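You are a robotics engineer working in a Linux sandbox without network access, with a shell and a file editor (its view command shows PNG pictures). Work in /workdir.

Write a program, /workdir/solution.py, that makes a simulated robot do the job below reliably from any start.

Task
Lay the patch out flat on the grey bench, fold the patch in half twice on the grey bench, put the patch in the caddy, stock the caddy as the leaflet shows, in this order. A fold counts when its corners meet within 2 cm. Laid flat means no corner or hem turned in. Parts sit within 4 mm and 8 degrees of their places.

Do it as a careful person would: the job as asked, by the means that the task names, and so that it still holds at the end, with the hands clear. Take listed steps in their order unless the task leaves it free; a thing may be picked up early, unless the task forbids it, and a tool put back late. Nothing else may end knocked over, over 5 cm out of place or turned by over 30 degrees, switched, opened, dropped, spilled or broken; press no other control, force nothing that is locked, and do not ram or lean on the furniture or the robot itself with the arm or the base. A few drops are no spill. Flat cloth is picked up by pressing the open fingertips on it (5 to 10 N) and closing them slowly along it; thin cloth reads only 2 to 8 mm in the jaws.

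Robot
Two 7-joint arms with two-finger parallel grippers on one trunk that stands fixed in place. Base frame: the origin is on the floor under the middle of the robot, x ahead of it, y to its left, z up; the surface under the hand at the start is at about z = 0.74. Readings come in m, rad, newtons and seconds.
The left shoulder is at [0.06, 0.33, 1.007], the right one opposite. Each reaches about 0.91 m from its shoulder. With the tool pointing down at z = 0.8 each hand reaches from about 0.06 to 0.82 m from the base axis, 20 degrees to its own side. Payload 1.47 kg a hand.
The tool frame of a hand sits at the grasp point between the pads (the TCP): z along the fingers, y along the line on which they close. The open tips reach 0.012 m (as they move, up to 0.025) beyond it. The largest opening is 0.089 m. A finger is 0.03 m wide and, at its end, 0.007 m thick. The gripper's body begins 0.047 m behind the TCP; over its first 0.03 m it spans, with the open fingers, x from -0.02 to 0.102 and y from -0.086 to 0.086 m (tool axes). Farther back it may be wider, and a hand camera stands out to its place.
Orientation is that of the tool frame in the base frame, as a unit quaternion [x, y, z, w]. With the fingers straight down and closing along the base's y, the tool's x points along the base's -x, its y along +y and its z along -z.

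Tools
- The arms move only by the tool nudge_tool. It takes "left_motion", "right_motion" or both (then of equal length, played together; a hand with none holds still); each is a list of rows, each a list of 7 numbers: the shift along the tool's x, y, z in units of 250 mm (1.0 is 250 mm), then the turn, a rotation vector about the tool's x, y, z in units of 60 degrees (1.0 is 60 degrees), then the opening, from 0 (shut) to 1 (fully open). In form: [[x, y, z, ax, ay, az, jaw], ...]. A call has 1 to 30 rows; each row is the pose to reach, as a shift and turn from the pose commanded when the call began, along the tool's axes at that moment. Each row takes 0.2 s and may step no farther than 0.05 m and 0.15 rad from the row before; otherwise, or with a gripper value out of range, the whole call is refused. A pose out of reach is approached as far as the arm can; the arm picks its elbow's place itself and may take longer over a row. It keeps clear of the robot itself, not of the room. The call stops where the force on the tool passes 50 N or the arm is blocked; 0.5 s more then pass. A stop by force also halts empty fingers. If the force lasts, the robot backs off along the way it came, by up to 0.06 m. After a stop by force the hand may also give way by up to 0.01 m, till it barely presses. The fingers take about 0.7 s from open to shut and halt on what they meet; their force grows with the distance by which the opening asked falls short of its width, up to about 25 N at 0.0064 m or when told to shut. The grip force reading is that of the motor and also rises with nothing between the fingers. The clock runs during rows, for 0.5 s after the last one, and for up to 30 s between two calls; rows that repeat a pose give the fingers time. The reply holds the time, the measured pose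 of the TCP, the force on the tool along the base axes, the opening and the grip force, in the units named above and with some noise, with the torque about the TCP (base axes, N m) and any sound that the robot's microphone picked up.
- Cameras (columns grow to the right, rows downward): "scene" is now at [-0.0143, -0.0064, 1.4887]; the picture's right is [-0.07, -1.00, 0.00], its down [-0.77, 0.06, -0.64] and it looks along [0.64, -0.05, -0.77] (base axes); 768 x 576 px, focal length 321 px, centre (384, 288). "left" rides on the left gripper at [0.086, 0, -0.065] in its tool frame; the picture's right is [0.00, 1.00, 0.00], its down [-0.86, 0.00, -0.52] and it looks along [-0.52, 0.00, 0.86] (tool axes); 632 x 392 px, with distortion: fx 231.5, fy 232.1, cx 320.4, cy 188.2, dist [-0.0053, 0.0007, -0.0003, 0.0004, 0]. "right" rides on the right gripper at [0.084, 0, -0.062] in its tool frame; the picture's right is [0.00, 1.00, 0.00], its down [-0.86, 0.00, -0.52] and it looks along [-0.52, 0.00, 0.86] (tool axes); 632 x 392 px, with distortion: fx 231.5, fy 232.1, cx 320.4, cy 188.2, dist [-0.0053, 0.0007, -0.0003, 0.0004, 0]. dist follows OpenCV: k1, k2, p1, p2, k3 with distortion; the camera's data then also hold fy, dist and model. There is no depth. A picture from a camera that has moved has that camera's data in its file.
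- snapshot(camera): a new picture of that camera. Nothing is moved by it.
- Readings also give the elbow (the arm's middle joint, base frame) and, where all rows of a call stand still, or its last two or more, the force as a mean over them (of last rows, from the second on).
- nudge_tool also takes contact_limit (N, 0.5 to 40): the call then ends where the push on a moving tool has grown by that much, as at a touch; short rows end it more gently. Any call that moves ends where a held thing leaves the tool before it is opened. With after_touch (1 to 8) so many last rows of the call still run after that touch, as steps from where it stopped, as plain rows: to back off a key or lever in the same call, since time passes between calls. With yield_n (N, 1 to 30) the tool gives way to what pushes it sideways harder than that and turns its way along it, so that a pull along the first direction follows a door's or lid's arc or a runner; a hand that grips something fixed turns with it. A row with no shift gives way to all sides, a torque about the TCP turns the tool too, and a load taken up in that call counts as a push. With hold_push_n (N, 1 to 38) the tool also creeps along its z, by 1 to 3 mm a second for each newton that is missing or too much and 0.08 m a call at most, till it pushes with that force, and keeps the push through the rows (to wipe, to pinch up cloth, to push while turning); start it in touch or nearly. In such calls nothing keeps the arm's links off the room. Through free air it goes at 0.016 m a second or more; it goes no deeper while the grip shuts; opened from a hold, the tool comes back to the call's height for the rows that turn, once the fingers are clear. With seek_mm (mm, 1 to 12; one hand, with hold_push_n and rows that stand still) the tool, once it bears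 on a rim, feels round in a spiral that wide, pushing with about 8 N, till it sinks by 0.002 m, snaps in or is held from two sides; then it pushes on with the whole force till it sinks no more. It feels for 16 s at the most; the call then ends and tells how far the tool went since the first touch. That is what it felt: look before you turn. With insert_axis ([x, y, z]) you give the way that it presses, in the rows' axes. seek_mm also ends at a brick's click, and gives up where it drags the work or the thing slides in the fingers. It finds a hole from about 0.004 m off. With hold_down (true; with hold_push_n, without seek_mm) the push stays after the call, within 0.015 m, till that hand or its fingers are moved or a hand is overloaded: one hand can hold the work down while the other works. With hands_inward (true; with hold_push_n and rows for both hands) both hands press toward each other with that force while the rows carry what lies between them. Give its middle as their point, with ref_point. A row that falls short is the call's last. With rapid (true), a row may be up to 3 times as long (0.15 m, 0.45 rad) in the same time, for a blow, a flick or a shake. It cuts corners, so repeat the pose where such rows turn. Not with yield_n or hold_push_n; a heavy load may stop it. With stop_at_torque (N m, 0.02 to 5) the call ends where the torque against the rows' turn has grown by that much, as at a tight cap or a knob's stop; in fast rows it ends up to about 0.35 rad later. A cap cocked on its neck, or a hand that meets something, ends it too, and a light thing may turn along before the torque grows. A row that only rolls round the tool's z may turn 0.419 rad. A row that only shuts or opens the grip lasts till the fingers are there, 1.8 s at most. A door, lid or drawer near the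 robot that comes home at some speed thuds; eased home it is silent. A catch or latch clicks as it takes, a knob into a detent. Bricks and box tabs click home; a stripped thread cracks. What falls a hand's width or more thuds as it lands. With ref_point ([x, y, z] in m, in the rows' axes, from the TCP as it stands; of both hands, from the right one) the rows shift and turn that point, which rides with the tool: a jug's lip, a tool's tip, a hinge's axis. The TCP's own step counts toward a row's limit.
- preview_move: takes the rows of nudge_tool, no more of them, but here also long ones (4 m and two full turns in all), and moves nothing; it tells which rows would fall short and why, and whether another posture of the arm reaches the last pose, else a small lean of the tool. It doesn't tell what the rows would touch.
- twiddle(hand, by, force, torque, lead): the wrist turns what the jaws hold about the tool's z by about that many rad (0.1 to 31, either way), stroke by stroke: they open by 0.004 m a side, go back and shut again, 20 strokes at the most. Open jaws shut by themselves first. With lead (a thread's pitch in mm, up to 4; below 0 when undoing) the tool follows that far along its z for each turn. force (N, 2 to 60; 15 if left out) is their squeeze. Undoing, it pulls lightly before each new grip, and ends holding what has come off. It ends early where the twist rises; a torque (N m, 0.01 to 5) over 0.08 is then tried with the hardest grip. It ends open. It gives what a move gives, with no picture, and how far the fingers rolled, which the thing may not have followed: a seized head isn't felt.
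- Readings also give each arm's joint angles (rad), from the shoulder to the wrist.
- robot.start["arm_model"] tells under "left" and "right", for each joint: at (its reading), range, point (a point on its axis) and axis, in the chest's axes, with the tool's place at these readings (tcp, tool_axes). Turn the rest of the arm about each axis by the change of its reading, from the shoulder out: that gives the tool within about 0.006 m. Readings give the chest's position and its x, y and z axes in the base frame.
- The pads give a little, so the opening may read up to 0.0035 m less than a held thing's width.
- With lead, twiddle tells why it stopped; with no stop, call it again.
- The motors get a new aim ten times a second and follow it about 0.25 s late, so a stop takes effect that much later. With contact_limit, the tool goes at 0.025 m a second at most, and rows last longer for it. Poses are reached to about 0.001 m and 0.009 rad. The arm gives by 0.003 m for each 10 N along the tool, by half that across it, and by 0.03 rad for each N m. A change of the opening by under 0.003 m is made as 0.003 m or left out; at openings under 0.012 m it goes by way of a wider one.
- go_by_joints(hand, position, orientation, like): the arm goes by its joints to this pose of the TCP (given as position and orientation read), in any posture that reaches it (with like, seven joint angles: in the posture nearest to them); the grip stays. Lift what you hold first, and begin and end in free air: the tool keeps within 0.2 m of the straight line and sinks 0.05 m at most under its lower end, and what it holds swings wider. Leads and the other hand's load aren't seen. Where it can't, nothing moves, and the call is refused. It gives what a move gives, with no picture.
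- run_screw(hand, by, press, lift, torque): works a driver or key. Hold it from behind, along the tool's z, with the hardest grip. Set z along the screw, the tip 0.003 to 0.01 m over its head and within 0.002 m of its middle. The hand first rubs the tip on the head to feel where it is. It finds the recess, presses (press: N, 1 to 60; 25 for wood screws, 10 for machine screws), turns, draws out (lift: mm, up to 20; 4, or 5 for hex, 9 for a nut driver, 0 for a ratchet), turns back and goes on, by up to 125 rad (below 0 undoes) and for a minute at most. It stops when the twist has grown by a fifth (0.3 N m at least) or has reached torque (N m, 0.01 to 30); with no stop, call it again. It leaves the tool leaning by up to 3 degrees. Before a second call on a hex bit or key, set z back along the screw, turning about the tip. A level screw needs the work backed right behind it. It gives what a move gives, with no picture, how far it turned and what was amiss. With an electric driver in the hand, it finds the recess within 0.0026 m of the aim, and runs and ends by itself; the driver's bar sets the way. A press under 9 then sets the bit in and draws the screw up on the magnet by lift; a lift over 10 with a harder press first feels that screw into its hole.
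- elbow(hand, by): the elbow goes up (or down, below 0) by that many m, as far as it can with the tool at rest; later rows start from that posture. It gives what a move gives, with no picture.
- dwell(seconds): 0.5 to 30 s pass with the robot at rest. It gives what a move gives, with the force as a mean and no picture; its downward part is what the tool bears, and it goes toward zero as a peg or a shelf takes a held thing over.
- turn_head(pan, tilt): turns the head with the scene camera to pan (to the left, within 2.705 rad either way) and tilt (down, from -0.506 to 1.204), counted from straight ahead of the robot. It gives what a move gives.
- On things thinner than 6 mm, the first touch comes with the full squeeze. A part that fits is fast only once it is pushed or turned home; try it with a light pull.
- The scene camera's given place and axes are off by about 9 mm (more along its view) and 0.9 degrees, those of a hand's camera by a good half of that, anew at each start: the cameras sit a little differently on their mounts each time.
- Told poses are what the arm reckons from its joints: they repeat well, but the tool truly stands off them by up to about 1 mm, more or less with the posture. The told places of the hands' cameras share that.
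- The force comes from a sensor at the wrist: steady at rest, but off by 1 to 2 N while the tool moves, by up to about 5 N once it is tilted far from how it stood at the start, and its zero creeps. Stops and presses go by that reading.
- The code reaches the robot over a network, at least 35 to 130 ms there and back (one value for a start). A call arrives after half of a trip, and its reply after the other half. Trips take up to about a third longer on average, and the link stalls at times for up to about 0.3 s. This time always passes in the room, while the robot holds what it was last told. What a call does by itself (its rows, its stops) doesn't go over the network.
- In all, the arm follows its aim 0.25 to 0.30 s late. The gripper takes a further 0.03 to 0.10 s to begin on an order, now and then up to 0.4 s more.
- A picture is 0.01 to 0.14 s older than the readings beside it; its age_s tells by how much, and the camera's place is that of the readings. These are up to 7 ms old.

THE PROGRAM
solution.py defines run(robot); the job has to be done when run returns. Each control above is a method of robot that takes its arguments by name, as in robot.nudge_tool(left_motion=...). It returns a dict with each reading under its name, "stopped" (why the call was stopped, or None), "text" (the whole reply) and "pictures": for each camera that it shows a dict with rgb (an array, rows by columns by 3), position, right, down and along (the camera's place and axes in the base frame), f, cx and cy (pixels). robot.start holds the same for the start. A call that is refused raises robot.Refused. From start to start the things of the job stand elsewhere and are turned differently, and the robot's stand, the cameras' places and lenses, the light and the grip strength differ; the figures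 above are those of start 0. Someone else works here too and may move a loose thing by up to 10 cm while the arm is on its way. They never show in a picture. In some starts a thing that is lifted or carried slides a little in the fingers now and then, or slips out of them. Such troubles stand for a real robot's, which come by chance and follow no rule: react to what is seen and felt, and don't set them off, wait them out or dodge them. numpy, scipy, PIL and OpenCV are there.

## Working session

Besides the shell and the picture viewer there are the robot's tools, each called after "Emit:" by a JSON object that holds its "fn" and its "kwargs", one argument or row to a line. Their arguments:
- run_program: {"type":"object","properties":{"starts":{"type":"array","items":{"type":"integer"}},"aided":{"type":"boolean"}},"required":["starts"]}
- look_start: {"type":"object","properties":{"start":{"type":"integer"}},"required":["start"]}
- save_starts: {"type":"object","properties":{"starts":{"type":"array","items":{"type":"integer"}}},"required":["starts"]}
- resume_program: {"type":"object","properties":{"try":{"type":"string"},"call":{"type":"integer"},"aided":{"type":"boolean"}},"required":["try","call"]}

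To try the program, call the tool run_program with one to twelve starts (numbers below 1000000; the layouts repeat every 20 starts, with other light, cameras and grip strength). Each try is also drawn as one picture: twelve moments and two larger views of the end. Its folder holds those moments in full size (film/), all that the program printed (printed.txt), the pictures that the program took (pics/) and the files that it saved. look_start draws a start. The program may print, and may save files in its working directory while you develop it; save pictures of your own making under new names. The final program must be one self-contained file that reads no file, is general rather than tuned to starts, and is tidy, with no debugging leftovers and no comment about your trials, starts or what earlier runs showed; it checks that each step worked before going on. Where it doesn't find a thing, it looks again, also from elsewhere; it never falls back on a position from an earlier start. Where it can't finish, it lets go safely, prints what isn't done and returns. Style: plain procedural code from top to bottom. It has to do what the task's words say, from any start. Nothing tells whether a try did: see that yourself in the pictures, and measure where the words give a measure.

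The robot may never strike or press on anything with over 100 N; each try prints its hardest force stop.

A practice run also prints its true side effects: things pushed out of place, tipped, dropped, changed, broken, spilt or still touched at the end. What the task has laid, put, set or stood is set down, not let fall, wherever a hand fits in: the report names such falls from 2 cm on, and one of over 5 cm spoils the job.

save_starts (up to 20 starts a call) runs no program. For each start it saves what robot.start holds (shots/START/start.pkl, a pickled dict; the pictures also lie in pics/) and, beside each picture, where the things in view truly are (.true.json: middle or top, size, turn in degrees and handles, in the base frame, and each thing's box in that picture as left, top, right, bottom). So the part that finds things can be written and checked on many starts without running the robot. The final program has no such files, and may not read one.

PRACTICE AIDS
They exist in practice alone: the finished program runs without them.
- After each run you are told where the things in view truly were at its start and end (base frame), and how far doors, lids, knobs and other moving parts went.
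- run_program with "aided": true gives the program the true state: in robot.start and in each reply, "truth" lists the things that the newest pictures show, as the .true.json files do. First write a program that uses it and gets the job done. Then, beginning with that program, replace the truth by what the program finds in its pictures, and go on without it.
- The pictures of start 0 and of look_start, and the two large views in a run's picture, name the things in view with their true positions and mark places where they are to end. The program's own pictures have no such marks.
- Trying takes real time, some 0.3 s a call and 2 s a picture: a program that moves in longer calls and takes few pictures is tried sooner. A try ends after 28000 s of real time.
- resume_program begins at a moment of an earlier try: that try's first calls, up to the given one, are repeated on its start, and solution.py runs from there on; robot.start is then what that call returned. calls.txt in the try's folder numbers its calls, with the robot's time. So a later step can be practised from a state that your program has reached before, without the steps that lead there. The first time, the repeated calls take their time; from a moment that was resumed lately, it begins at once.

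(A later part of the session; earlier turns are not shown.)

```bash
cd /workdir; for s in 0 1 3 4 6 7 9 11 13 15 16 17; do echo "== $s"; grep -h 'GAPS\|GATHER\|FOLD1\|FOLD2\|STRIP\|SQUARE\|STAGE\|left the\|reach' runs/030_start$s/log.txt | cut -c1-220 | tail -22; done
```

```text
== 0
 101.3 (  430)  r [0.5692, 0.2593, 0.7719] [-12.0, 33.0, -7.0] F[-0.2, -2.1, 6.8] w0.0024 g21.8 q[1.0, 1.4, 0.1, 0.4, -0.7, 1.1, 1.5] right hand out of reach, approached as far as the arm can: row 5 (row 5: the arm is st
== 1
STAGE flat 220.2
FOLD1 [0.4705 0.0918] [0.4729 0.4011] [[0.64, 0.397, 0.744], [0.309, 0.402, 0.741], [0.306, 0.087, 0.741], [0.641, 0.091, 0.741]]
GATHER right 0.0025 27.0
GATHER left 0.0025 27.1
GAPS gathered [[-301, 3, -3], [-304, -314, -3], [-1, -312, -3]] max 437 pairs 303 0.9 0.76
GAPS hang [[0, 4, 1], [-264, -161, -1], [-259, -161, 1]] max 311 pairs 5 0.06 0.948
GAPS fold1 [[-2, 11, -6], [-263, -168, -7], [-258, -173, -7]] max 316 pairs 13 0.51 0.754
STRIP box [0.168 0.321 0.168 0.321] area 0.0519 hems [0.164 0.314 0.165 0.316] gaps [0.003 0.009 0.007 0.002]
STAGE strip 256.8
FOLD2 [0.5158 0.1985] [0.4212 0.3331] [[0.642, 0.282, 0.748], [0.64, 0.293, 0.742], [0.379, 0.114, 0.741], [0.384, 0.109, 0.741]]
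GATHER right 0.0096 26.0
GATHER right 0.0087 26.8
GATHER right 0.0037 26.4
GATHER left 0.0068 4.6
GAPS gathered [[3, 14, -6], [-223, -129, -7], [-218, -129, -7]] max 267 pairs 16 0.42 0.765
GAPS hang [[2, 21, -18], [-33, 24, -18], [-21, 10, -2]] max 45 pairs 28 0.08 0.953
GAPS fold2 [[-38, 15, 1], [-43, 19, 2], [-26, 7, 0]] max 47 pairs 27 0.27 0.771
SQUARE box [0.174 0.175 0.174 0.175] area 0.0274 hems [0.175 0.178 0.166 0.152] gaps [0.017 0.021 0.007 0.008]
STAGE square 312.0
GAPS carried [[-22, 17, -16], [-24, 35, -12], [-9, 20, -13]] max 44 pairs 25 0.11 1.093
GAPS tray [[-50, 23, 0], [-57, 36, 8], [-44, 24, 1]] max 68 pairs 50 0.26 0.801
== 3
STAGE flat 133.7
FOLD1 [0.5219 0.0157] [0.5202 0.3228] [[0.687, 0.015, 0.741], [0.359, 0.01, 0.742], [0.354, 0.321, 0.741], [0.685, 0.327, 0.746]]
GATHER right 0.0052 3.6
GATHER left 0.0022 28.0
GAPS gathered [[-304, 7, 1], [-298, 320, 0], [4, 315, 5]] max 437 pairs 304 0.91 0.758
GAPS hang [[18, 2, -26], [245, 207, -11], [245, 183, -6]] max 321 pairs 32 0.06 0.948
GAPS fold1 [[29, -6, 0], [255, 214, 0], [246, 194, 9]] max 333 pairs 30 0.52 0.761
STRIP box [0.174 0.329 0.174 0.329] area 0.0527 hems [0.168 0.331 0.161 0.315] gaps [0.01  0.019 0.013 0.012]
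STAGE strip 169.2
FOLD2 [0.5695 0.1285] [0.4625 0.2502] [[0.435, 0.032, 0.741], [0.464, 0.026, 0.741], [0.69, 0.246, 0.741], [0.681, 0.226, 0.75]]
GATHER right 0.0092 27.9
GATHER right 0.0092 28.4
GATHER right 0.0092 28.2
GATHER right 0.0096 26.7
GATHER left 0.0033 28.3
GAPS gathered [[33, -1, 0], [215, 189, 0], [202, 166, 8]] max 286 pairs 33 0.45 0.768
GAPS hang [[-3, -18, 6], [14, -4, -21], [23, -19, 9]] max 35 pairs 35 0.07 0.951
GAPS fold2 [[10, -15, 5], [-11, -2, -2], [38, -22, 13]] max 55 pairs 46 0.26 0.773
SQUARE box [0.173 0.172 0.173 0.172] area 0.0265 hems [0.171 0.172 0.16  0.155] gaps [0.013 0.023 0.013 0.014]
STAGE square 234.8
GAPS carried [[13, -7, -296], [-26, 218, -332], [36, -32, -283]] max 398 pairs 287 0.18 1.087
GAPS tray [[137, 119, 0], [104, 352, -6], [163, 114, 16]] max 367 pairs 235 0.34 0.793
== 4
FOLD1 [0.4734 0.0846] [0.4842 0.4166] [[0.323, 0.085, 0.741], [0.328, 0.416, 0.741], [0.638, 0.408, 0.741], [0.633, 0.079, 0.741]]
GATHER right 0.0024 18.8
GATHER left 0.0061 3.1
GAPS gathered [[9, 332, 0], [289, 326, 0], [283, -6, 0]] max 436 pairs 283 0.91 0.758
GAPS hang [[250, 199, 10], [260, 203, -4], [1, 2, -5]] max 330 pairs 18 0.08 0.947
GAPS fold1 [[247, 221, 15], [262, 203, 7], [9, -11, -1]] max 333 pairs 25 0.51 0.758
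STRIP box [0.16  0.341 0.16  0.341] area 0.0525 hems [0.155 0.337 0.158 0.336] gaps [0.004 0.009 0.009 0.002]
STAGE strip 353.2
FOLD2 [0.5096 0.2057] [0.4088 0.3261] [[0.372, 0.106, 0.742], [0.619, 0.327, 0.757], [0.634, 0.309, 0.749], [0.381, 0.095, 0.741]]
GATHER right 0.0112 19.6
GATHER right 0.0112 20.0
GATHER right 0.0112 20.2
GATHER right 0.0112 20.2
GATHER left 0.0099 18.2
GATHER left 0.0064 5.1
GAPS gathered [[198, 210, 11], [210, 182, 0], [-3, -7, 2]] max 296 pairs 32 0.44 0.769
GAPS hang [[17, 45, -8], [19, -70, 17], [22, -57, 35]] max 118 pairs 49 0.09 0.954
GAPS fold2 [[42, 49, -11], [35, -76, -14], [34, -61, -13]] max 125 pairs 65 0.29 0.781
SQUARE box [0.184 0.196 0.184 0.196] area 0.0292 hems [0.184 0.158 0.163 0.193] gaps [0.034 0.033 0.004 0.029]
STAGE square 428.2
GAPS carried [[54, 4, -80], [-2, -198, 13], [-12, -93, 227]] max 329 pairs 239 0.17 1.087
GAPS tray [[56, 31, -43], [-20, -125, -37], [-130, -171, -37]] max 275 pairs 119 0.31 0.804
== 6
STAGE flat 337.4
FOLD1 [0.4093 0.1495] [0.4265 0.4612] [[0.58, 0.145, 0.741], [0.247, 0.158, 0.741], [0.265, 0.471, 0.741], [0.583, 0.452, 0.748]]
GATHER right 0.0024 27.9
GATHER left 0.0024 27.6
GAPS gathered [[-302, 13, 0], [-284, 328, 0], [8, 309, 7]] max 434 pairs 302 0.91 0.755
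GAPS hang [[-1, 1, 2], [266, 160, 2], [264, 152, 8]] max 311 pairs 10 0.06 0.949
GAPS fold1 [[-9, 6, -2], [263, 167, -2], [258, 164, 8]] max 316 pairs 12 0.5 0.758
STRIP box [0.167 0.319 0.167 0.319] area 0.0515 hems [0.164 0.314 0.165 0.314] gaps [0.003 0.009 0.012 0.004]
STAGE strip 370.4
FOLD2 [0.4638 0.2414] [0.3779 0.3816] [[0.332, 0.16, 0.743], [0.323, 0.166, 0.741], [0.595, 0.327, 0.741], [0.59, 0.324, 0.751]]
GATHER right 0.0087 28.2
GATHER right 0.0063 17.2
GATHER left 0.0084 22.6
 400.8 ( 1449) stopped in row 2 (left hand): the held thing left the tool; the commanded pose is now the measured one l [0.3721, 0.3683, 0.7661] [122.0, 0.0, 0.0] F[-0.5, 0.0, 0.0] w0.0552 g0.0 q[-1.3, -0.1, 1.2, 2.8, 0.
GATHER left 0.006 3.1
GAPS gathered [[-5, 3, -3], [222, 143, -3], [210, 134, 9]] max 267 pairs 19 0.42 0.765
GAPS hang [[1, 7, -5], [22, -7, -19], [31, -9, -1]] max 34 pairs 20 0.06 0.953
GAPS fold2 [[-3, 8, -4], [-11, -6, -9], [19, -6, -9]] max 30 pairs 22 0.27 0.764
SQUARE box [0.178 0.172 0.178 0.172] area 0.0278 hems [0.182 0.172 0.164 0.158] gaps [0.016 0.011 0.012 0.014]
STAGE square 428.4
GAPS carried [[-4, 5, -1], [-59, -16, -259], [-44, -46, -241]] max 266 pairs 38 0.11 1.092
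GAPS tray [[4, 19, 0], [89, 38, 2], [89, 56, 8]] max 105 pairs 19 0.31 0.797
== 7
FOLD1 [0.413  0.0809] [0.4311 0.3895] [[0.588, 0.081, 0.741], [0.253, 0.091, 0.741], [0.27, 0.401, 0.741], [0.591, 0.386, 0.741]]
GATHER right 0.004 2.8
GATHER left 0.0024 27.8
GAPS gathered [[-303, 15, 0], [-288, 328, 0], [12, 312, 0]] max 436 pairs 303 0.9 0.763
GAPS hang [[9, 6, 2], [229, 211, 2], [231, 205, 3]] max 311 pairs 11 0.07 0.949
GAPS fold1 [[-3, 8, 0], [234, 214, 0], [237, 204, 1]] max 317 pairs 10 0.51 0.757
STRIP box [0.167 0.319 0.167 0.319] area 0.0514 hems [0.163 0.314 0.164 0.314] gaps [0.003 0.007 0.008 0.003]
STAGE strip 261.3
FOLD2 [0.4695 0.2024] [0.3626 0.3268] [[0.35, 0.1, 0.741], [0.347, 0.108, 0.741], [0.584, 0.314, 0.741], [0.587, 0.304, 0.742]]
GATHER right 0.0091 27.7
GATHER right 0.0096 27.4
GATHER right 0.0099 26.6
GATHER right 0.0099 26.5
GATHER left 0.0083 9.8
GATHER left 0.0056 5.3
GAPS gathered [[0, 7, -1], [203, 199, -1], [201, 180, 0]] max 284 pairs 19 0.44 0.765
GAPS hang [[-10, 79, -42], [26, 68, -60], [7, -10, -12]] max 95 pairs 42 0.09 0.953
GAPS fold2 [[-46, 85, 10], [20, 59, -1], [1, -7, -1]] max 104 pairs 72 0.3 0.77
SQUARE box [0.203 0.194 0.203 0.194] area 0.0301 hems [0.178 0.159 0.185 0.175] gaps [0.037 0.044 0.005 0.034]
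STAGE square 334.6
GAPS carried [[-24, -24, -11], [8, 5, -46], [0, -17, -14]] max 56 pairs 40 0.13 1.086
GAPS tray [[-37, 65, 0], [44, 53, -1], [2, -18, -1]] max 92 pairs 82 0.27 0.782
== 9
STAGE flat 354.5
FOLD1 [0.4619 0.1284] [0.4726 0.4363] [[0.635, 0.433, 0.742], [0.306, 0.429, 0.745], [0.294, 0.132, 0.741], [0.629, 0.123, 0.741]]
GATHER right 0.0024 27.7
GATHER left 0.0056 4.6
GAPS gathered [[-303, -7, 3], [-312, -307, -1], [-8, -311, -1]] max 438 pairs 304 0.91 0.76
GAPS hang [[-12, 2, 0], [-281, -121, 0], [-278, -122, 1]] max 306 pairs 12 0.06 0.947
 386.5 ( 1483)  r [0.3056, 0.2902, 0.935] [25.0, -0.0, 0.0] F[0.0, -0.1, 0.0] w0.0332 g0.0 q[1.1, 0.8, 0.2, 1.0, -0.1, 1.3, 0.8] right hand out of reach, approached as far as the arm can: row 1 (row 1: the arm would meet
 388.4 ( 1485)  l [0.4278, 0.3132, 1.0842] [7.0, 16.0, 0.0] F[-0.2, -0.3, 0.3] w0.074 g0.1 q[-2.3, 0.7, 2.6, 2.3, -0.5, 1.3, 0.6] left hand out of reach, approached as far as the arm can: row 6 (row 6: the arm would meet
== 11
GATHER right 0.0024 27.8
GATHER left 0.0024 27.6
GAPS gathered [[-3, -332, 1], [-286, -336, 0], [-288, -6, 0]] max 441 pairs 288 0.9 0.755
GAPS hang [[-252, -214, 0], [-255, -213, 2], [-5, -4, 1]] max 332 pairs 6 0.06 0.946
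GAPS fold1 [[-252, -215, 3], [-259, -211, 0], [-8, 3, 0]] max 334 pairs 9 0.51 0.754
STRIP box [0.158 0.337 0.158 0.337] area 0.0510 hems [0.152 0.328 0.156 0.334] gaps [0.005 0.006 0.007 0.002]
STAGE strip 205.3
FOLD2 [0.4615 0.1354] [0.3612 0.2526] [[0.588, 0.241, 0.741], [0.336, 0.026, 0.744], [0.329, 0.03, 0.741], [0.58, 0.244, 0.741]]
GATHER right 0.0109 26.0
GATHER right 0.0109 26.0
GATHER right 0.0109 25.4
GATHER right 0.0109 25.7
GATHER left 0.0105 24.6
 251.2 (  967) stopped in row 2 (left hand): the held thing left the tool; the commanded pose is now the measured one l [0.3566, 0.241, 0.7657] [131.0, -0.0, -0.0] F[-0.1, 0.3, -0.1] w0.0547 g0.2 q[-0.6, -0.1, 1.0, 2.8, 
GATHER left 0.0054 4.1
GAPS gathered [[-215, -189, 3], [-216, -188, 1], [-5, 15, 1]] max 293 pairs 16 0.43 0.769
GAPS hang [[-12, 14, 15], [-28, 71, -16], [-8, 77, -34]] max 85 pairs 28 0.08 0.957
GAPS fold2 [[2, 14, -1], [-35, 67, 8], [-1, 95, -4]] max 95 pairs 46 0.29 0.776
SQUARE box [0.179 0.195 0.179 0.195] area 0.0289 hems [0.187 0.157 0.151 0.209] gaps [0.03  0.033 0.004 0.022]
STAGE square 278.2
GAPS carried [[28, 108, 222], [0, 97, 251], [3, 101, 190]] max 269 pairs 215 0.17 1.094
GAPS tray [[-35, -30, 0], [-76, 26, 0], [3, 41, 3]] max 81 pairs 69 0.26 0.806
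== 13
GATHER right 0.0023 25.7
GATHER left 0.0023 26.2
GAPS gathered [[11, 338, 2], [295, 330, 0], [279, 13, 18]] max 443 pairs 284 0.91 0.76
GAPS hang [[306, 127, -1], [307, 125, 1], [18, -4, 6]] max 331 pairs 19 0.06 0.947
GAPS fold1 [[314, 126, -2], [314, 118, -1], [19, 9, 19]] max 338 pairs 28 0.51 0.762
STRIP box [0.16  0.339 0.16  0.339] area 0.0521 hems [0.155 0.336 0.158 0.334] gaps [0.003 0.012 0.008 0.001]
STAGE strip 318.4
FOLD2 [0.4543 0.246 ] [0.3959 0.3916] [[0.293, 0.195, 0.743], [0.607, 0.321, 0.741], [0.607, 0.313, 0.742], [0.312, 0.204, 0.762]]
GATHER right 0.0107 24.3
GATHER right 0.0107 23.9
GATHER right 0.0107 24.5
GATHER right 0.0107 24.5
GATHER left 0.0105 25.5
 363.0 ( 1257) stopped in row 2 (left hand): the held thing left the tool; the commanded pose is now the measured one l [0.3887, 0.38, 0.7645] [112.0, -0.0, 0.0] F[0.4, 0.0, 0.5] w0.0548 g0.0 q[-1.4, 0.0, 1.3, 2.7, -0.1,
GATHER left 0.0032 26.1
GAPS gathered [[271, 109, -2], [270, 103, 0], [20, 14, 19]] max 292 pairs 31 0.43 0.766
GAPS hang [[44, -19, -12], [22, -122, 25], [-12, -106, 55]] max 126 pairs 49 0.1 0.955
GAPS fold2 [[69, -22, -15], [40, -131, -14], [61, -113, 5]] max 138 pairs 74 0.29 0.766
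SQUARE box [0.192 0.201 0.192 0.201] area 0.0298 hems [0.2   0.159 0.149 0.201] gaps [0.027 0.037 0.004 0.04 ]
STAGE square 391.7
GAPS carried [[54, 67, -49], [19, -65, -203], [55, 51, 35]] max 267 pairs 206 0.16 1.096
GAPS tray [[17, -61, 2], [85, -72, 0], [-4, -87, 9]] max 111 pairs 88 0.21 0.792
== 15
STAGE flat 312.2
FOLD1 [0.4183 0.1072] [0.4225 0.4387] [[0.578, 0.106, 0.742], [0.58, 0.433, 0.741], [0.27, 0.444, 0.743], [0.268, 0.115, 0.741]]
GATHER right 0.0024 27.5
GATHER left 0.0024 28.0
GAPS gathered [[3, 334, -2], [-280, 345, 0], [-280, 12, -2]] max 444 pairs 283 0.91 0.754
GAPS hang [[256, 208, 4], [258, 215, 3], [2, 9, 5]] max 336 pairs 10 0.07 0.947
GAPS fold1 [[254, 214, 0], [253, 226, 0], [-3, 13, 0]] max 339 pairs 13 0.51 0.754
STRIP box [0.159 0.343 0.159 0.343] area 0.0524 hems [0.157 0.342 0.155 0.335] gaps [0.003 0.009 0.011 0.004]
STAGE strip 345.8
FOLD2 [0.464  0.2295] [0.3619 0.3472] [[0.334, 0.123, 0.741], [0.588, 0.337, 0.741], [0.587, 0.349, 0.741], [0.331, 0.136, 0.741]]
GATHER right 0.0108 28.4
GATHER right 0.0108 26.0
GATHER right 0.0108 26.4
GATHER right 0.0108 28.7
GATHER left 0.0056 4.7
GAPS gathered [[219, 185, 0], [220, 206, 0], [-2, 13, 0]] max 301 pairs 21 0.43 0.764
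GAPS hang [[9, -4, -14], [0, 58, -50], [-8, 55, -20]] max 77 pairs 31 0.08 0.953
GAPS fold2 [[12, -18, -3], [-2, 55, -2], [-12, 52, 12]] max 76 pairs 22 0.28 0.771
SQUARE box [0.184 0.188 0.184 0.188] area 0.0286 hems [0.189 0.16  0.153 0.197] gaps [0.024 0.032 0.003 0.026]
STAGE square 407.3
GAPS carried [[12, -27, -12], [2, -19, -14], [-26, -1, 6]] max 49 pairs 27 0.14 1.091
GAPS tray [[4, -6, 0], [15, 17, 0], [-21, 30, 0]] max 44 pairs 37 0.25 0.779
== 16
== 17
STAGE flat 177.7
FOLD1 [0.419  0.0136] [0.4182 0.3225] [[0.252, 0.013, 0.741], [0.577, 0.012, 0.755], [0.582, 0.323, 0.747], [0.253, 0.318, 0.741]]
GATHER right 0.006 7.9
GATHER left 0.0068 6.7
GAPS gathered [[299, 4, 14], [306, 316, 5], [2, 313, 0]] max 440 pairs 304 0.9 0.758
GAPS hang [[28, -12, 34], [243, 188, 21], [234, 198, -7]] max 308 pairs 46 0.07 0.943
GAPS fold1 [[-8, 20, 13], [229, 220, 10], [244, 198, 0]] max 318 pairs 28 0.52 0.758
STRIP box [0.176 0.319 0.176 0.319] area 0.0529 hems [0.165 0.318 0.176 0.309] gaps [0.015 0.01  0.009 0.003]
STAGE strip 212.9
FOLD2 [0.4698 0.1166] [0.3608 0.2472] [[0.344, 0.015, 0.743], [0.336, 0.035, 0.756], [0.573, 0.235, 0.753], [0.588, 0.213, 0.743]]
GATHER right 0.0056 4.9
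GATHER left 0.0053 3.5
GAPS gathered [[-14, 25, 15], [178, 191, 11], [193, 169, 0]] max 261 pairs 32 0.44 0.768
GAPS hang [[-16, 28, 8], [36, 32, -2], [34, 8, 0]] max 54 pairs 33 0.08 0.953
GAPS fold2 [[5, 38, 24], [19, 33, -10], [33, 21, -10]] max 47 pairs 40 0.27 0.775
SQUARE box [0.184 0.162 0.184 0.162] area 0.0275 hems [0.184 0.157 0.167 0.162] gaps [0.018 0.006 0.011 0.006]
STAGE square 252.0
GAPS carried [[-6, 20, 48], [-5, -110, -207], [16, -2, -12]] max 286 pairs 224 0.16 1.114
GAPS tray [[9, 34, 48], [113, -6, 0], [41, 30, 2]] max 121 pairs 81 0.28 0.795
```

```bash
cd /workdir; cat dev/core.py dev/cloth.py
```

```text
import numpy as np
import cv2
from scipy import ndimage, optimize, sparse
from scipy.spatial.transform import Rotation

SHOULDER = {"left": np.array([0.06, 0.33]), "right": np.array([0.06, -0.33])}
JAW_MAX = 0.0887
SHOULDER_Z = 1.007
state = {"reading": None, "pose": {}, "bench_z": 0.74, "obstacles": [], "mount": {"left": np.zeros(6), "right": np.zeros(6), "scene": np.zeros(6)}}


def unit(degrees):
    return np.array([np.cos(np.radians(degrees)), np.sin(np.radians(degrees))])


def bearing(v):
    return np.degrees(np.arctan2(v[1], v[0]))


def wrap(degrees, period=360.0):
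    return (degrees + period / 2) % period - period / 2


def pose(xy, z, heading, jaw, lean=(0.0, 0.0)):
    """A hand's pose: TCP, heading of the camera side, lean of the fingers (degrees), opening (m)."""
    return np.array([xy[0], xy[1], z, heading, lean[0], lean[1], jaw], float)


def rotation(p):
    tip = Rotation.from_rotvec([p[5], -p[4], 0.0], degrees=True)
    return tip * Rotation.from_euler("xz", [180.0, p[3]], degrees=True)


def azimuth(hand, xy):
    return bearing(np.asarray(xy[:2]) - SHOULDER[hand])


def measured(hand):
    """The pose that the hand reads, with the opening that it was last told."""
    reading, told = state["reading"], state["pose"][hand]
    turn = Rotation.from_quat(reading[hand + "_orientation"])
    z = turn.apply([0, 0, 1.0])
    lean = np.degrees(np.arccos(np.clip(-z[2], -1, 1))) * z[:2] / max(np.hypot(z[0], z[1]), 1e-9)
    x = (Rotation.from_rotvec([-lean[1], lean[0], 0.0], degrees=True) * turn).apply([1.0, 0, 0])
    return np.array([*reading[hand + "_position"], told[3] + wrap(bearing(x) - told[3]), *lean, told[6]])


def changed(p, **new):
    q = p.copy()
    places = {"xy": slice(0, 2), "z": 2, "heading": 3, "lean": slice(4, 6), "jaw": 6}
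    for name, value in new.items():
        q[places[name]] = value
    return q


def rows_for(hand, poses):
    here = measured(hand)
    back = rotation(here).inv()
    return [[*(back.apply(p[:3] - here[:3]) / 0.25), *((back * rotation(p)).as_rotvec(degrees=True) / 60),
             float(np.clip(p[6] / JAW_MAX, 0, 1))] for p in poses]


def move(robot, paths, step=0.045, turn=0.135, **options):
    """Takes one hand or both through their lists of poses. True if they got there."""
    paths = {hand: [measured(hand)] + list(path) for hand, path in paths.items()}
    fine = {hand: [] for hand in paths}
    for k in range(1, len(next(iter(paths.values())))):
        count = 1
        for path in paths.values():
            d = path[k] - path[k - 1]
            angle = np.radians(np.hypot(d[4], d[5]) + abs(d[3]))
            count = max(count, int(np.ceil(max(np.linalg.norm(d[:3]) / step, angle / turn))))
        for hand, path in paths.items():
            fine[hand] += [path[k - 1] + (path[k] - path[k - 1]) * (i + 1) / count for i in range(count)]
    total = len(next(iter(fine.values())))
    for first in range(0, total, 30):
        rows = {hand + "_motion": rows_for(hand, poses[first:first + 30]) for hand, poses in fine.items()}
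        state["reading"] = robot.nudge_tool(**rows, **options)
        for hand, poses in fine.items():
            state["pose"][hand] = poses[first:first + 30][-1]
        trace(paths)
        if state["reading"]["stopped"] or "out of reach" in state["reading"]["text"]:
            return False
    return True


def tips_beyond_tcp(jaw):
    return 0.012 + 0.013 * (1 - (jaw / JAW_MAX) ** 2)


def settle_posture(robot, hand, p):
    """Goes by the joints to a pose, with the elbow up and the wrist's turn in mid range."""
    sign = -1 if hand == "left" else 1
    az = azimuth(hand, p)
    like = [sign * np.radians(az), -0.1, 0.0, 1.95, 0.0, 1.3, -sign * np.radians(p[3] - az)]
    state["reading"] = robot.go_by_joints(hand=hand, position=[float(v) for v in p[:3]],
                                          orientation=[float(v) for v in rotation(p).as_quat()],
                                          like=[float(v) for v in like])
    state["pose"][hand] = changed(p, jaw=state["pose"][hand][6])
    trace([hand])


def tidy_posture(robot, hand):
    """Brings the elbow back up where it has swung far to a side."""
    if abs(state["reading"][hand + "_joint angles"][2]) > 0.9:
        settle_posture(robot, hand, state["pose"][hand])


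def project(cam, points):
    d = np.asarray(points, float) - cam["position"]
    depth = np.maximum(d @ cam["along"], 1e-3)
    x, y = d @ cam["right"] / depth, d @ cam["down"] / depth
    if "dist" in cam:
        k1, k2, p1, p2, _ = cam["dist"]
        r2 = np.minimum(x * x + y * y, 4.0)
        gain = 1 + k1 * r2 + k2 * r2 * r2
        x, y = (x * gain + 2 * p1 * x * y + p2 * (r2 + 2 * x * x), y * gain + 2 * p2 * x * y + p1 * (r2 + 2 * y * y))
    return np.stack([cam["cx"] + cam["f"] * x, cam["cy"] + cam.get("fy", cam["f"]) * y], -1)


def plan_view(cam, origin, shape, pitch, z, image=None):
    """The picture as seen on the level plane z: rows run along the base's x, columns along its y."""
    x, y = np.meshgrid(origin[0] + pitch * np.arange(shape[0]), origin[1] + pitch * np.arange(shape[1]), indexing="ij")
    uv = project(cam, np.stack([x, y, np.full(x.shape, z)], -1)).astype(np.float32)
    return cv2.remap(cam["rgb"] if image is None else image, uv[..., 0], uv[..., 1], cv2.INTER_LINEAR)


def snapshot(robot, camera):
    reply = robot.snapshot(camera=camera)
    state["truth"] = reply.get("truth")
    return remounted(reply["pictures"][camera], state["mount"][camera])


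def wrist_span(hand, p):
    """How far the wrist stands from the shoulder at this pose."""
    z = rotation(p).apply([0, 0, 1.0])
    v = p[:3] - 0.247 * z - [*SHOULDER[hand], SHOULDER_Z]
    return np.hypot(v @ z, np.linalg.norm(np.cross(v, z)) - 0.076)


def brushes_parts(p):
    """Whether the gripper's body would touch the top of a part that stands on the bench."""
    for place, radius, top in state["obstacles"]:
        x, y, z = rotation(p).inv().apply([*place, state["bench_z"] + top] - p[:3])
        if -0.03 - radius < x < 0.11 + radius and abs(y) < 0.09 + radius and z < -0.04:
            return True
    return False


def tips_at(hand, xy, height, heading, jaw, lean=(0.0, 0.0), level=False):
    """The pose with the fingertips over xy, so high above the bench. The hand leans as far as its reach and the parts
    ask; with level, only in the way that keeps both tips equally high."""
    out, best = unit(heading if level else azimuth(hand, xy)), None
    most = 16 if height < 0.1 else 36
    for extra in sorted(range(-60, 62, 2), key=abs):
        p = pose(xy, state["bench_z"] + height, heading, jaw, np.asarray(lean) + extra * out)
        x, y, z = rotation(p).as_matrix().T
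        p[:3] -= tips_beyond_tcp(jaw) * z
        p[2] += 0.015 * abs(x[2]) + (jaw / 2 + 0.007) * abs(y[2])
        cramped = 0.27 - np.linalg.norm((p[:3] - 0.247 * z)[:2] - SHOULDER[hand])
        fault = 10 * max(wrist_span(hand, p) - 0.632, 0) + max(cramped, 0) + 0.05 * brushes_parts(p) + (-x[2] > np.sin(np.radians(most)))
        if best is None or fault < best[0] - 0.002:
            best = fault, p
        if fault == 0:
            break
    return best[1]


def look(robot, hand, p):
    """Takes the hand to a pose, lets it come to rest and takes a picture."""
    move(robot, {hand: [p, p, p]})
    return snapshot(robot, hand)


SIDE = 0.32
PITCH = 0.001


def greenness(rgb):
    """Colour of each pixel against the bench's grey: log of green over red and of green over blue."""
    logs = np.log(cv2.GaussianBlur(rgb, (0, 0), 0.7).astype(np.float32) + 4)
    a, b = logs[..., 1] - logs[..., 0], logs[..., 1] - logs[..., 2]
    grey = (np.abs(a) < 0.3) & (np.abs(b) < 0.3) & (rgb[..., 1] > 65)
    return a - np.median(a[grey]), b - np.median(b[grey])


def cloth_pixels(rgb):
    a, b = greenness(rgb)
    green = ndimage.binary_opening((a > 0.03) & (a + b > 0.26) & (b > 0.1) & (rgb[..., 1] > 18), iterations=1)
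    labels, count = ndimage.label(green)
    if not count:
        return green
    blob = labels == 1 + np.argmax(np.bincount(labels.ravel())[1:])
    return ndimage.binary_fill_holes(blob | ndimage.binary_closing(blob, iterations=3))


def hidden_pixels(cam):
    """The rim of a hand camera's picture and the part that the open fingers cover."""
    hidden = np.ones(cam["rgb"].shape[:2], np.uint8)
    clear = [(3, 3), (628, 3), (628, 330), (520, 330), (440, 222), (385, 222), (385, 335), (255, 335), (255, 222),
             (200, 222), (120, 330), (3, 330)]
    return cv2.fillPoly(hidden, [np.array(clear)], 0).astype(bool)


def outline_of(cam, z):
    """The patch's outline on the level z, anticlockwise, and whether the picture shows all of it."""
    pixels = cloth_pixels(cam["rgb"])
    if pixels.sum() < 400:
        return None, False
    origin = cam["position"][:2] - 0.55
    plan = plan_view(cam, origin, (1100, 1100), PITCH, z, cv2.GaussianBlur(pixels.astype(np.float32), (0, 0), 0.7)) > 0.5
    contours = cv2.findContours(plan.astype(np.uint8), cv2.RETR_EXTERNAL, cv2.CHAIN_APPROX_NONE)[0]
    if not contours:
        return None, False
    outline = origin + PITCH * max(contours, key=cv2.contourArea)[:, 0, ::-1]
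    if cv2.contourArea(outline.astype(np.float32), True) < 0:
        outline = outline[::-1]
    return outline, not (pixels & hidden_pixels(cam)).any()


def area_of(outline):
    return cv2.contourArea(outline.astype(np.float32))


def middle_of(outline):
    m = cv2.moments((outline * 1000).astype(np.float32))
    return np.array([m["m10"], m["m01"]]) / m["m00"] / 1000


def inside(outline, xy):
    """How far a point lies inside the outline (below 0: outside)."""
    return cv2.pointPolygonTest(outline.astype(np.float32), (float(xy[0]), float(xy[1])), True)


def box_of(outline):
    """Corners (anticlockwise) of the smallest rectangle round the outline."""
    box = cv2.boxPoints(cv2.minAreaRect((outline * 1000).astype(np.float32))).astype(float) / 1000
    return box if cv2.contourArea(box.astype(np.float32), True) > 0 else box[::-1]


def sides_of(polygon):
    return np.linalg.norm(np.roll(polygon, -1, 0) - polygon, axis=1)


def corners_of(outline):
    """The four points of the outline that reach farthest into the corners of its box."""
    box = box_of(outline)
    ways = [unit(bearing(box[k] - box[k - 1])) + unit(bearing(box[k] - box[(k + 1) % 4])) for k in range(4)]
    return np.array([outline[outline @ way > (outline @ way).max() - 0.001].mean(0) for way in ways])


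def hem_corners(outline):
    """Where straight lines through the four sides of the outline meet (anticlockwise)."""
    box, lines = box_of(outline), []
    for a, b in zip(box, np.roll(box, -1, 0)):
        along = (outline - a) @ (b - a) / np.sum((b - a) ** 2)
        side = outline[(np.abs(along - 0.5) < 0.36) & ((outline - a) @ unit(bearing(b - a) + 90) < 0.05)]
        if len(side) < 10:
            return box
        dx, dy, x, y = cv2.fitLine((1000 * side).astype(np.float32), cv2.DIST_HUBER, 0, 0.01, 0.001).ravel()
        lines.append([-dy, dx, (dx * y - dy * x) / 1000])
    lines = np.array(lines, float)
    return np.array([np.linalg.solve(lines[[k - 1, k], :2], lines[[k - 1, k], 2]) for k in range(4)])


def middle_line(outline, towards):
    """The two ends of the line that halves the outline and runs most nearly that way."""
    corners = hem_corners(outline)
    middles = (corners + np.roll(corners, 1, 0)) / 2
    k = np.argmax([unit(bearing(middles[n - 2] - middles[n])) @ unit(towards) for n in range(4)])
    centre, line = middles.mean(0), bearing(middles[k - 2] - middles[k])
    along = (outline[np.abs((outline - centre) @ unit(line + 90)) < 0.025] - centre) @ unit(line)
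    return centre + np.median(along[along < 0]) * unit(line), centre + np.median(along[along > 0]) * unit(line)


def see_patch(robot, near, height=0.5):
    """Looks down on the patch with the left hand, again from elsewhere till all of it is in view."""
    near = np.array(near, float)
    for attempt in range(4):
        cam = look(robot, "left", pose(near - [0.21 * height, 0], state["bench_z"] + height - 0.093, 0, JAW_MAX, (22, 0)))
        outline, whole = outline_of(cam, state["bench_z"] + 0.003)
        if whole:
            keep('see', cam)  #D
            tidy_posture(robot, "left")
            return outline
        if outline is not None:
            near = (outline.min(0) + outline.max(0)) / 2 - [0.02, 0]
        height = min(height + 0.05, 0.58)
    return outline
```

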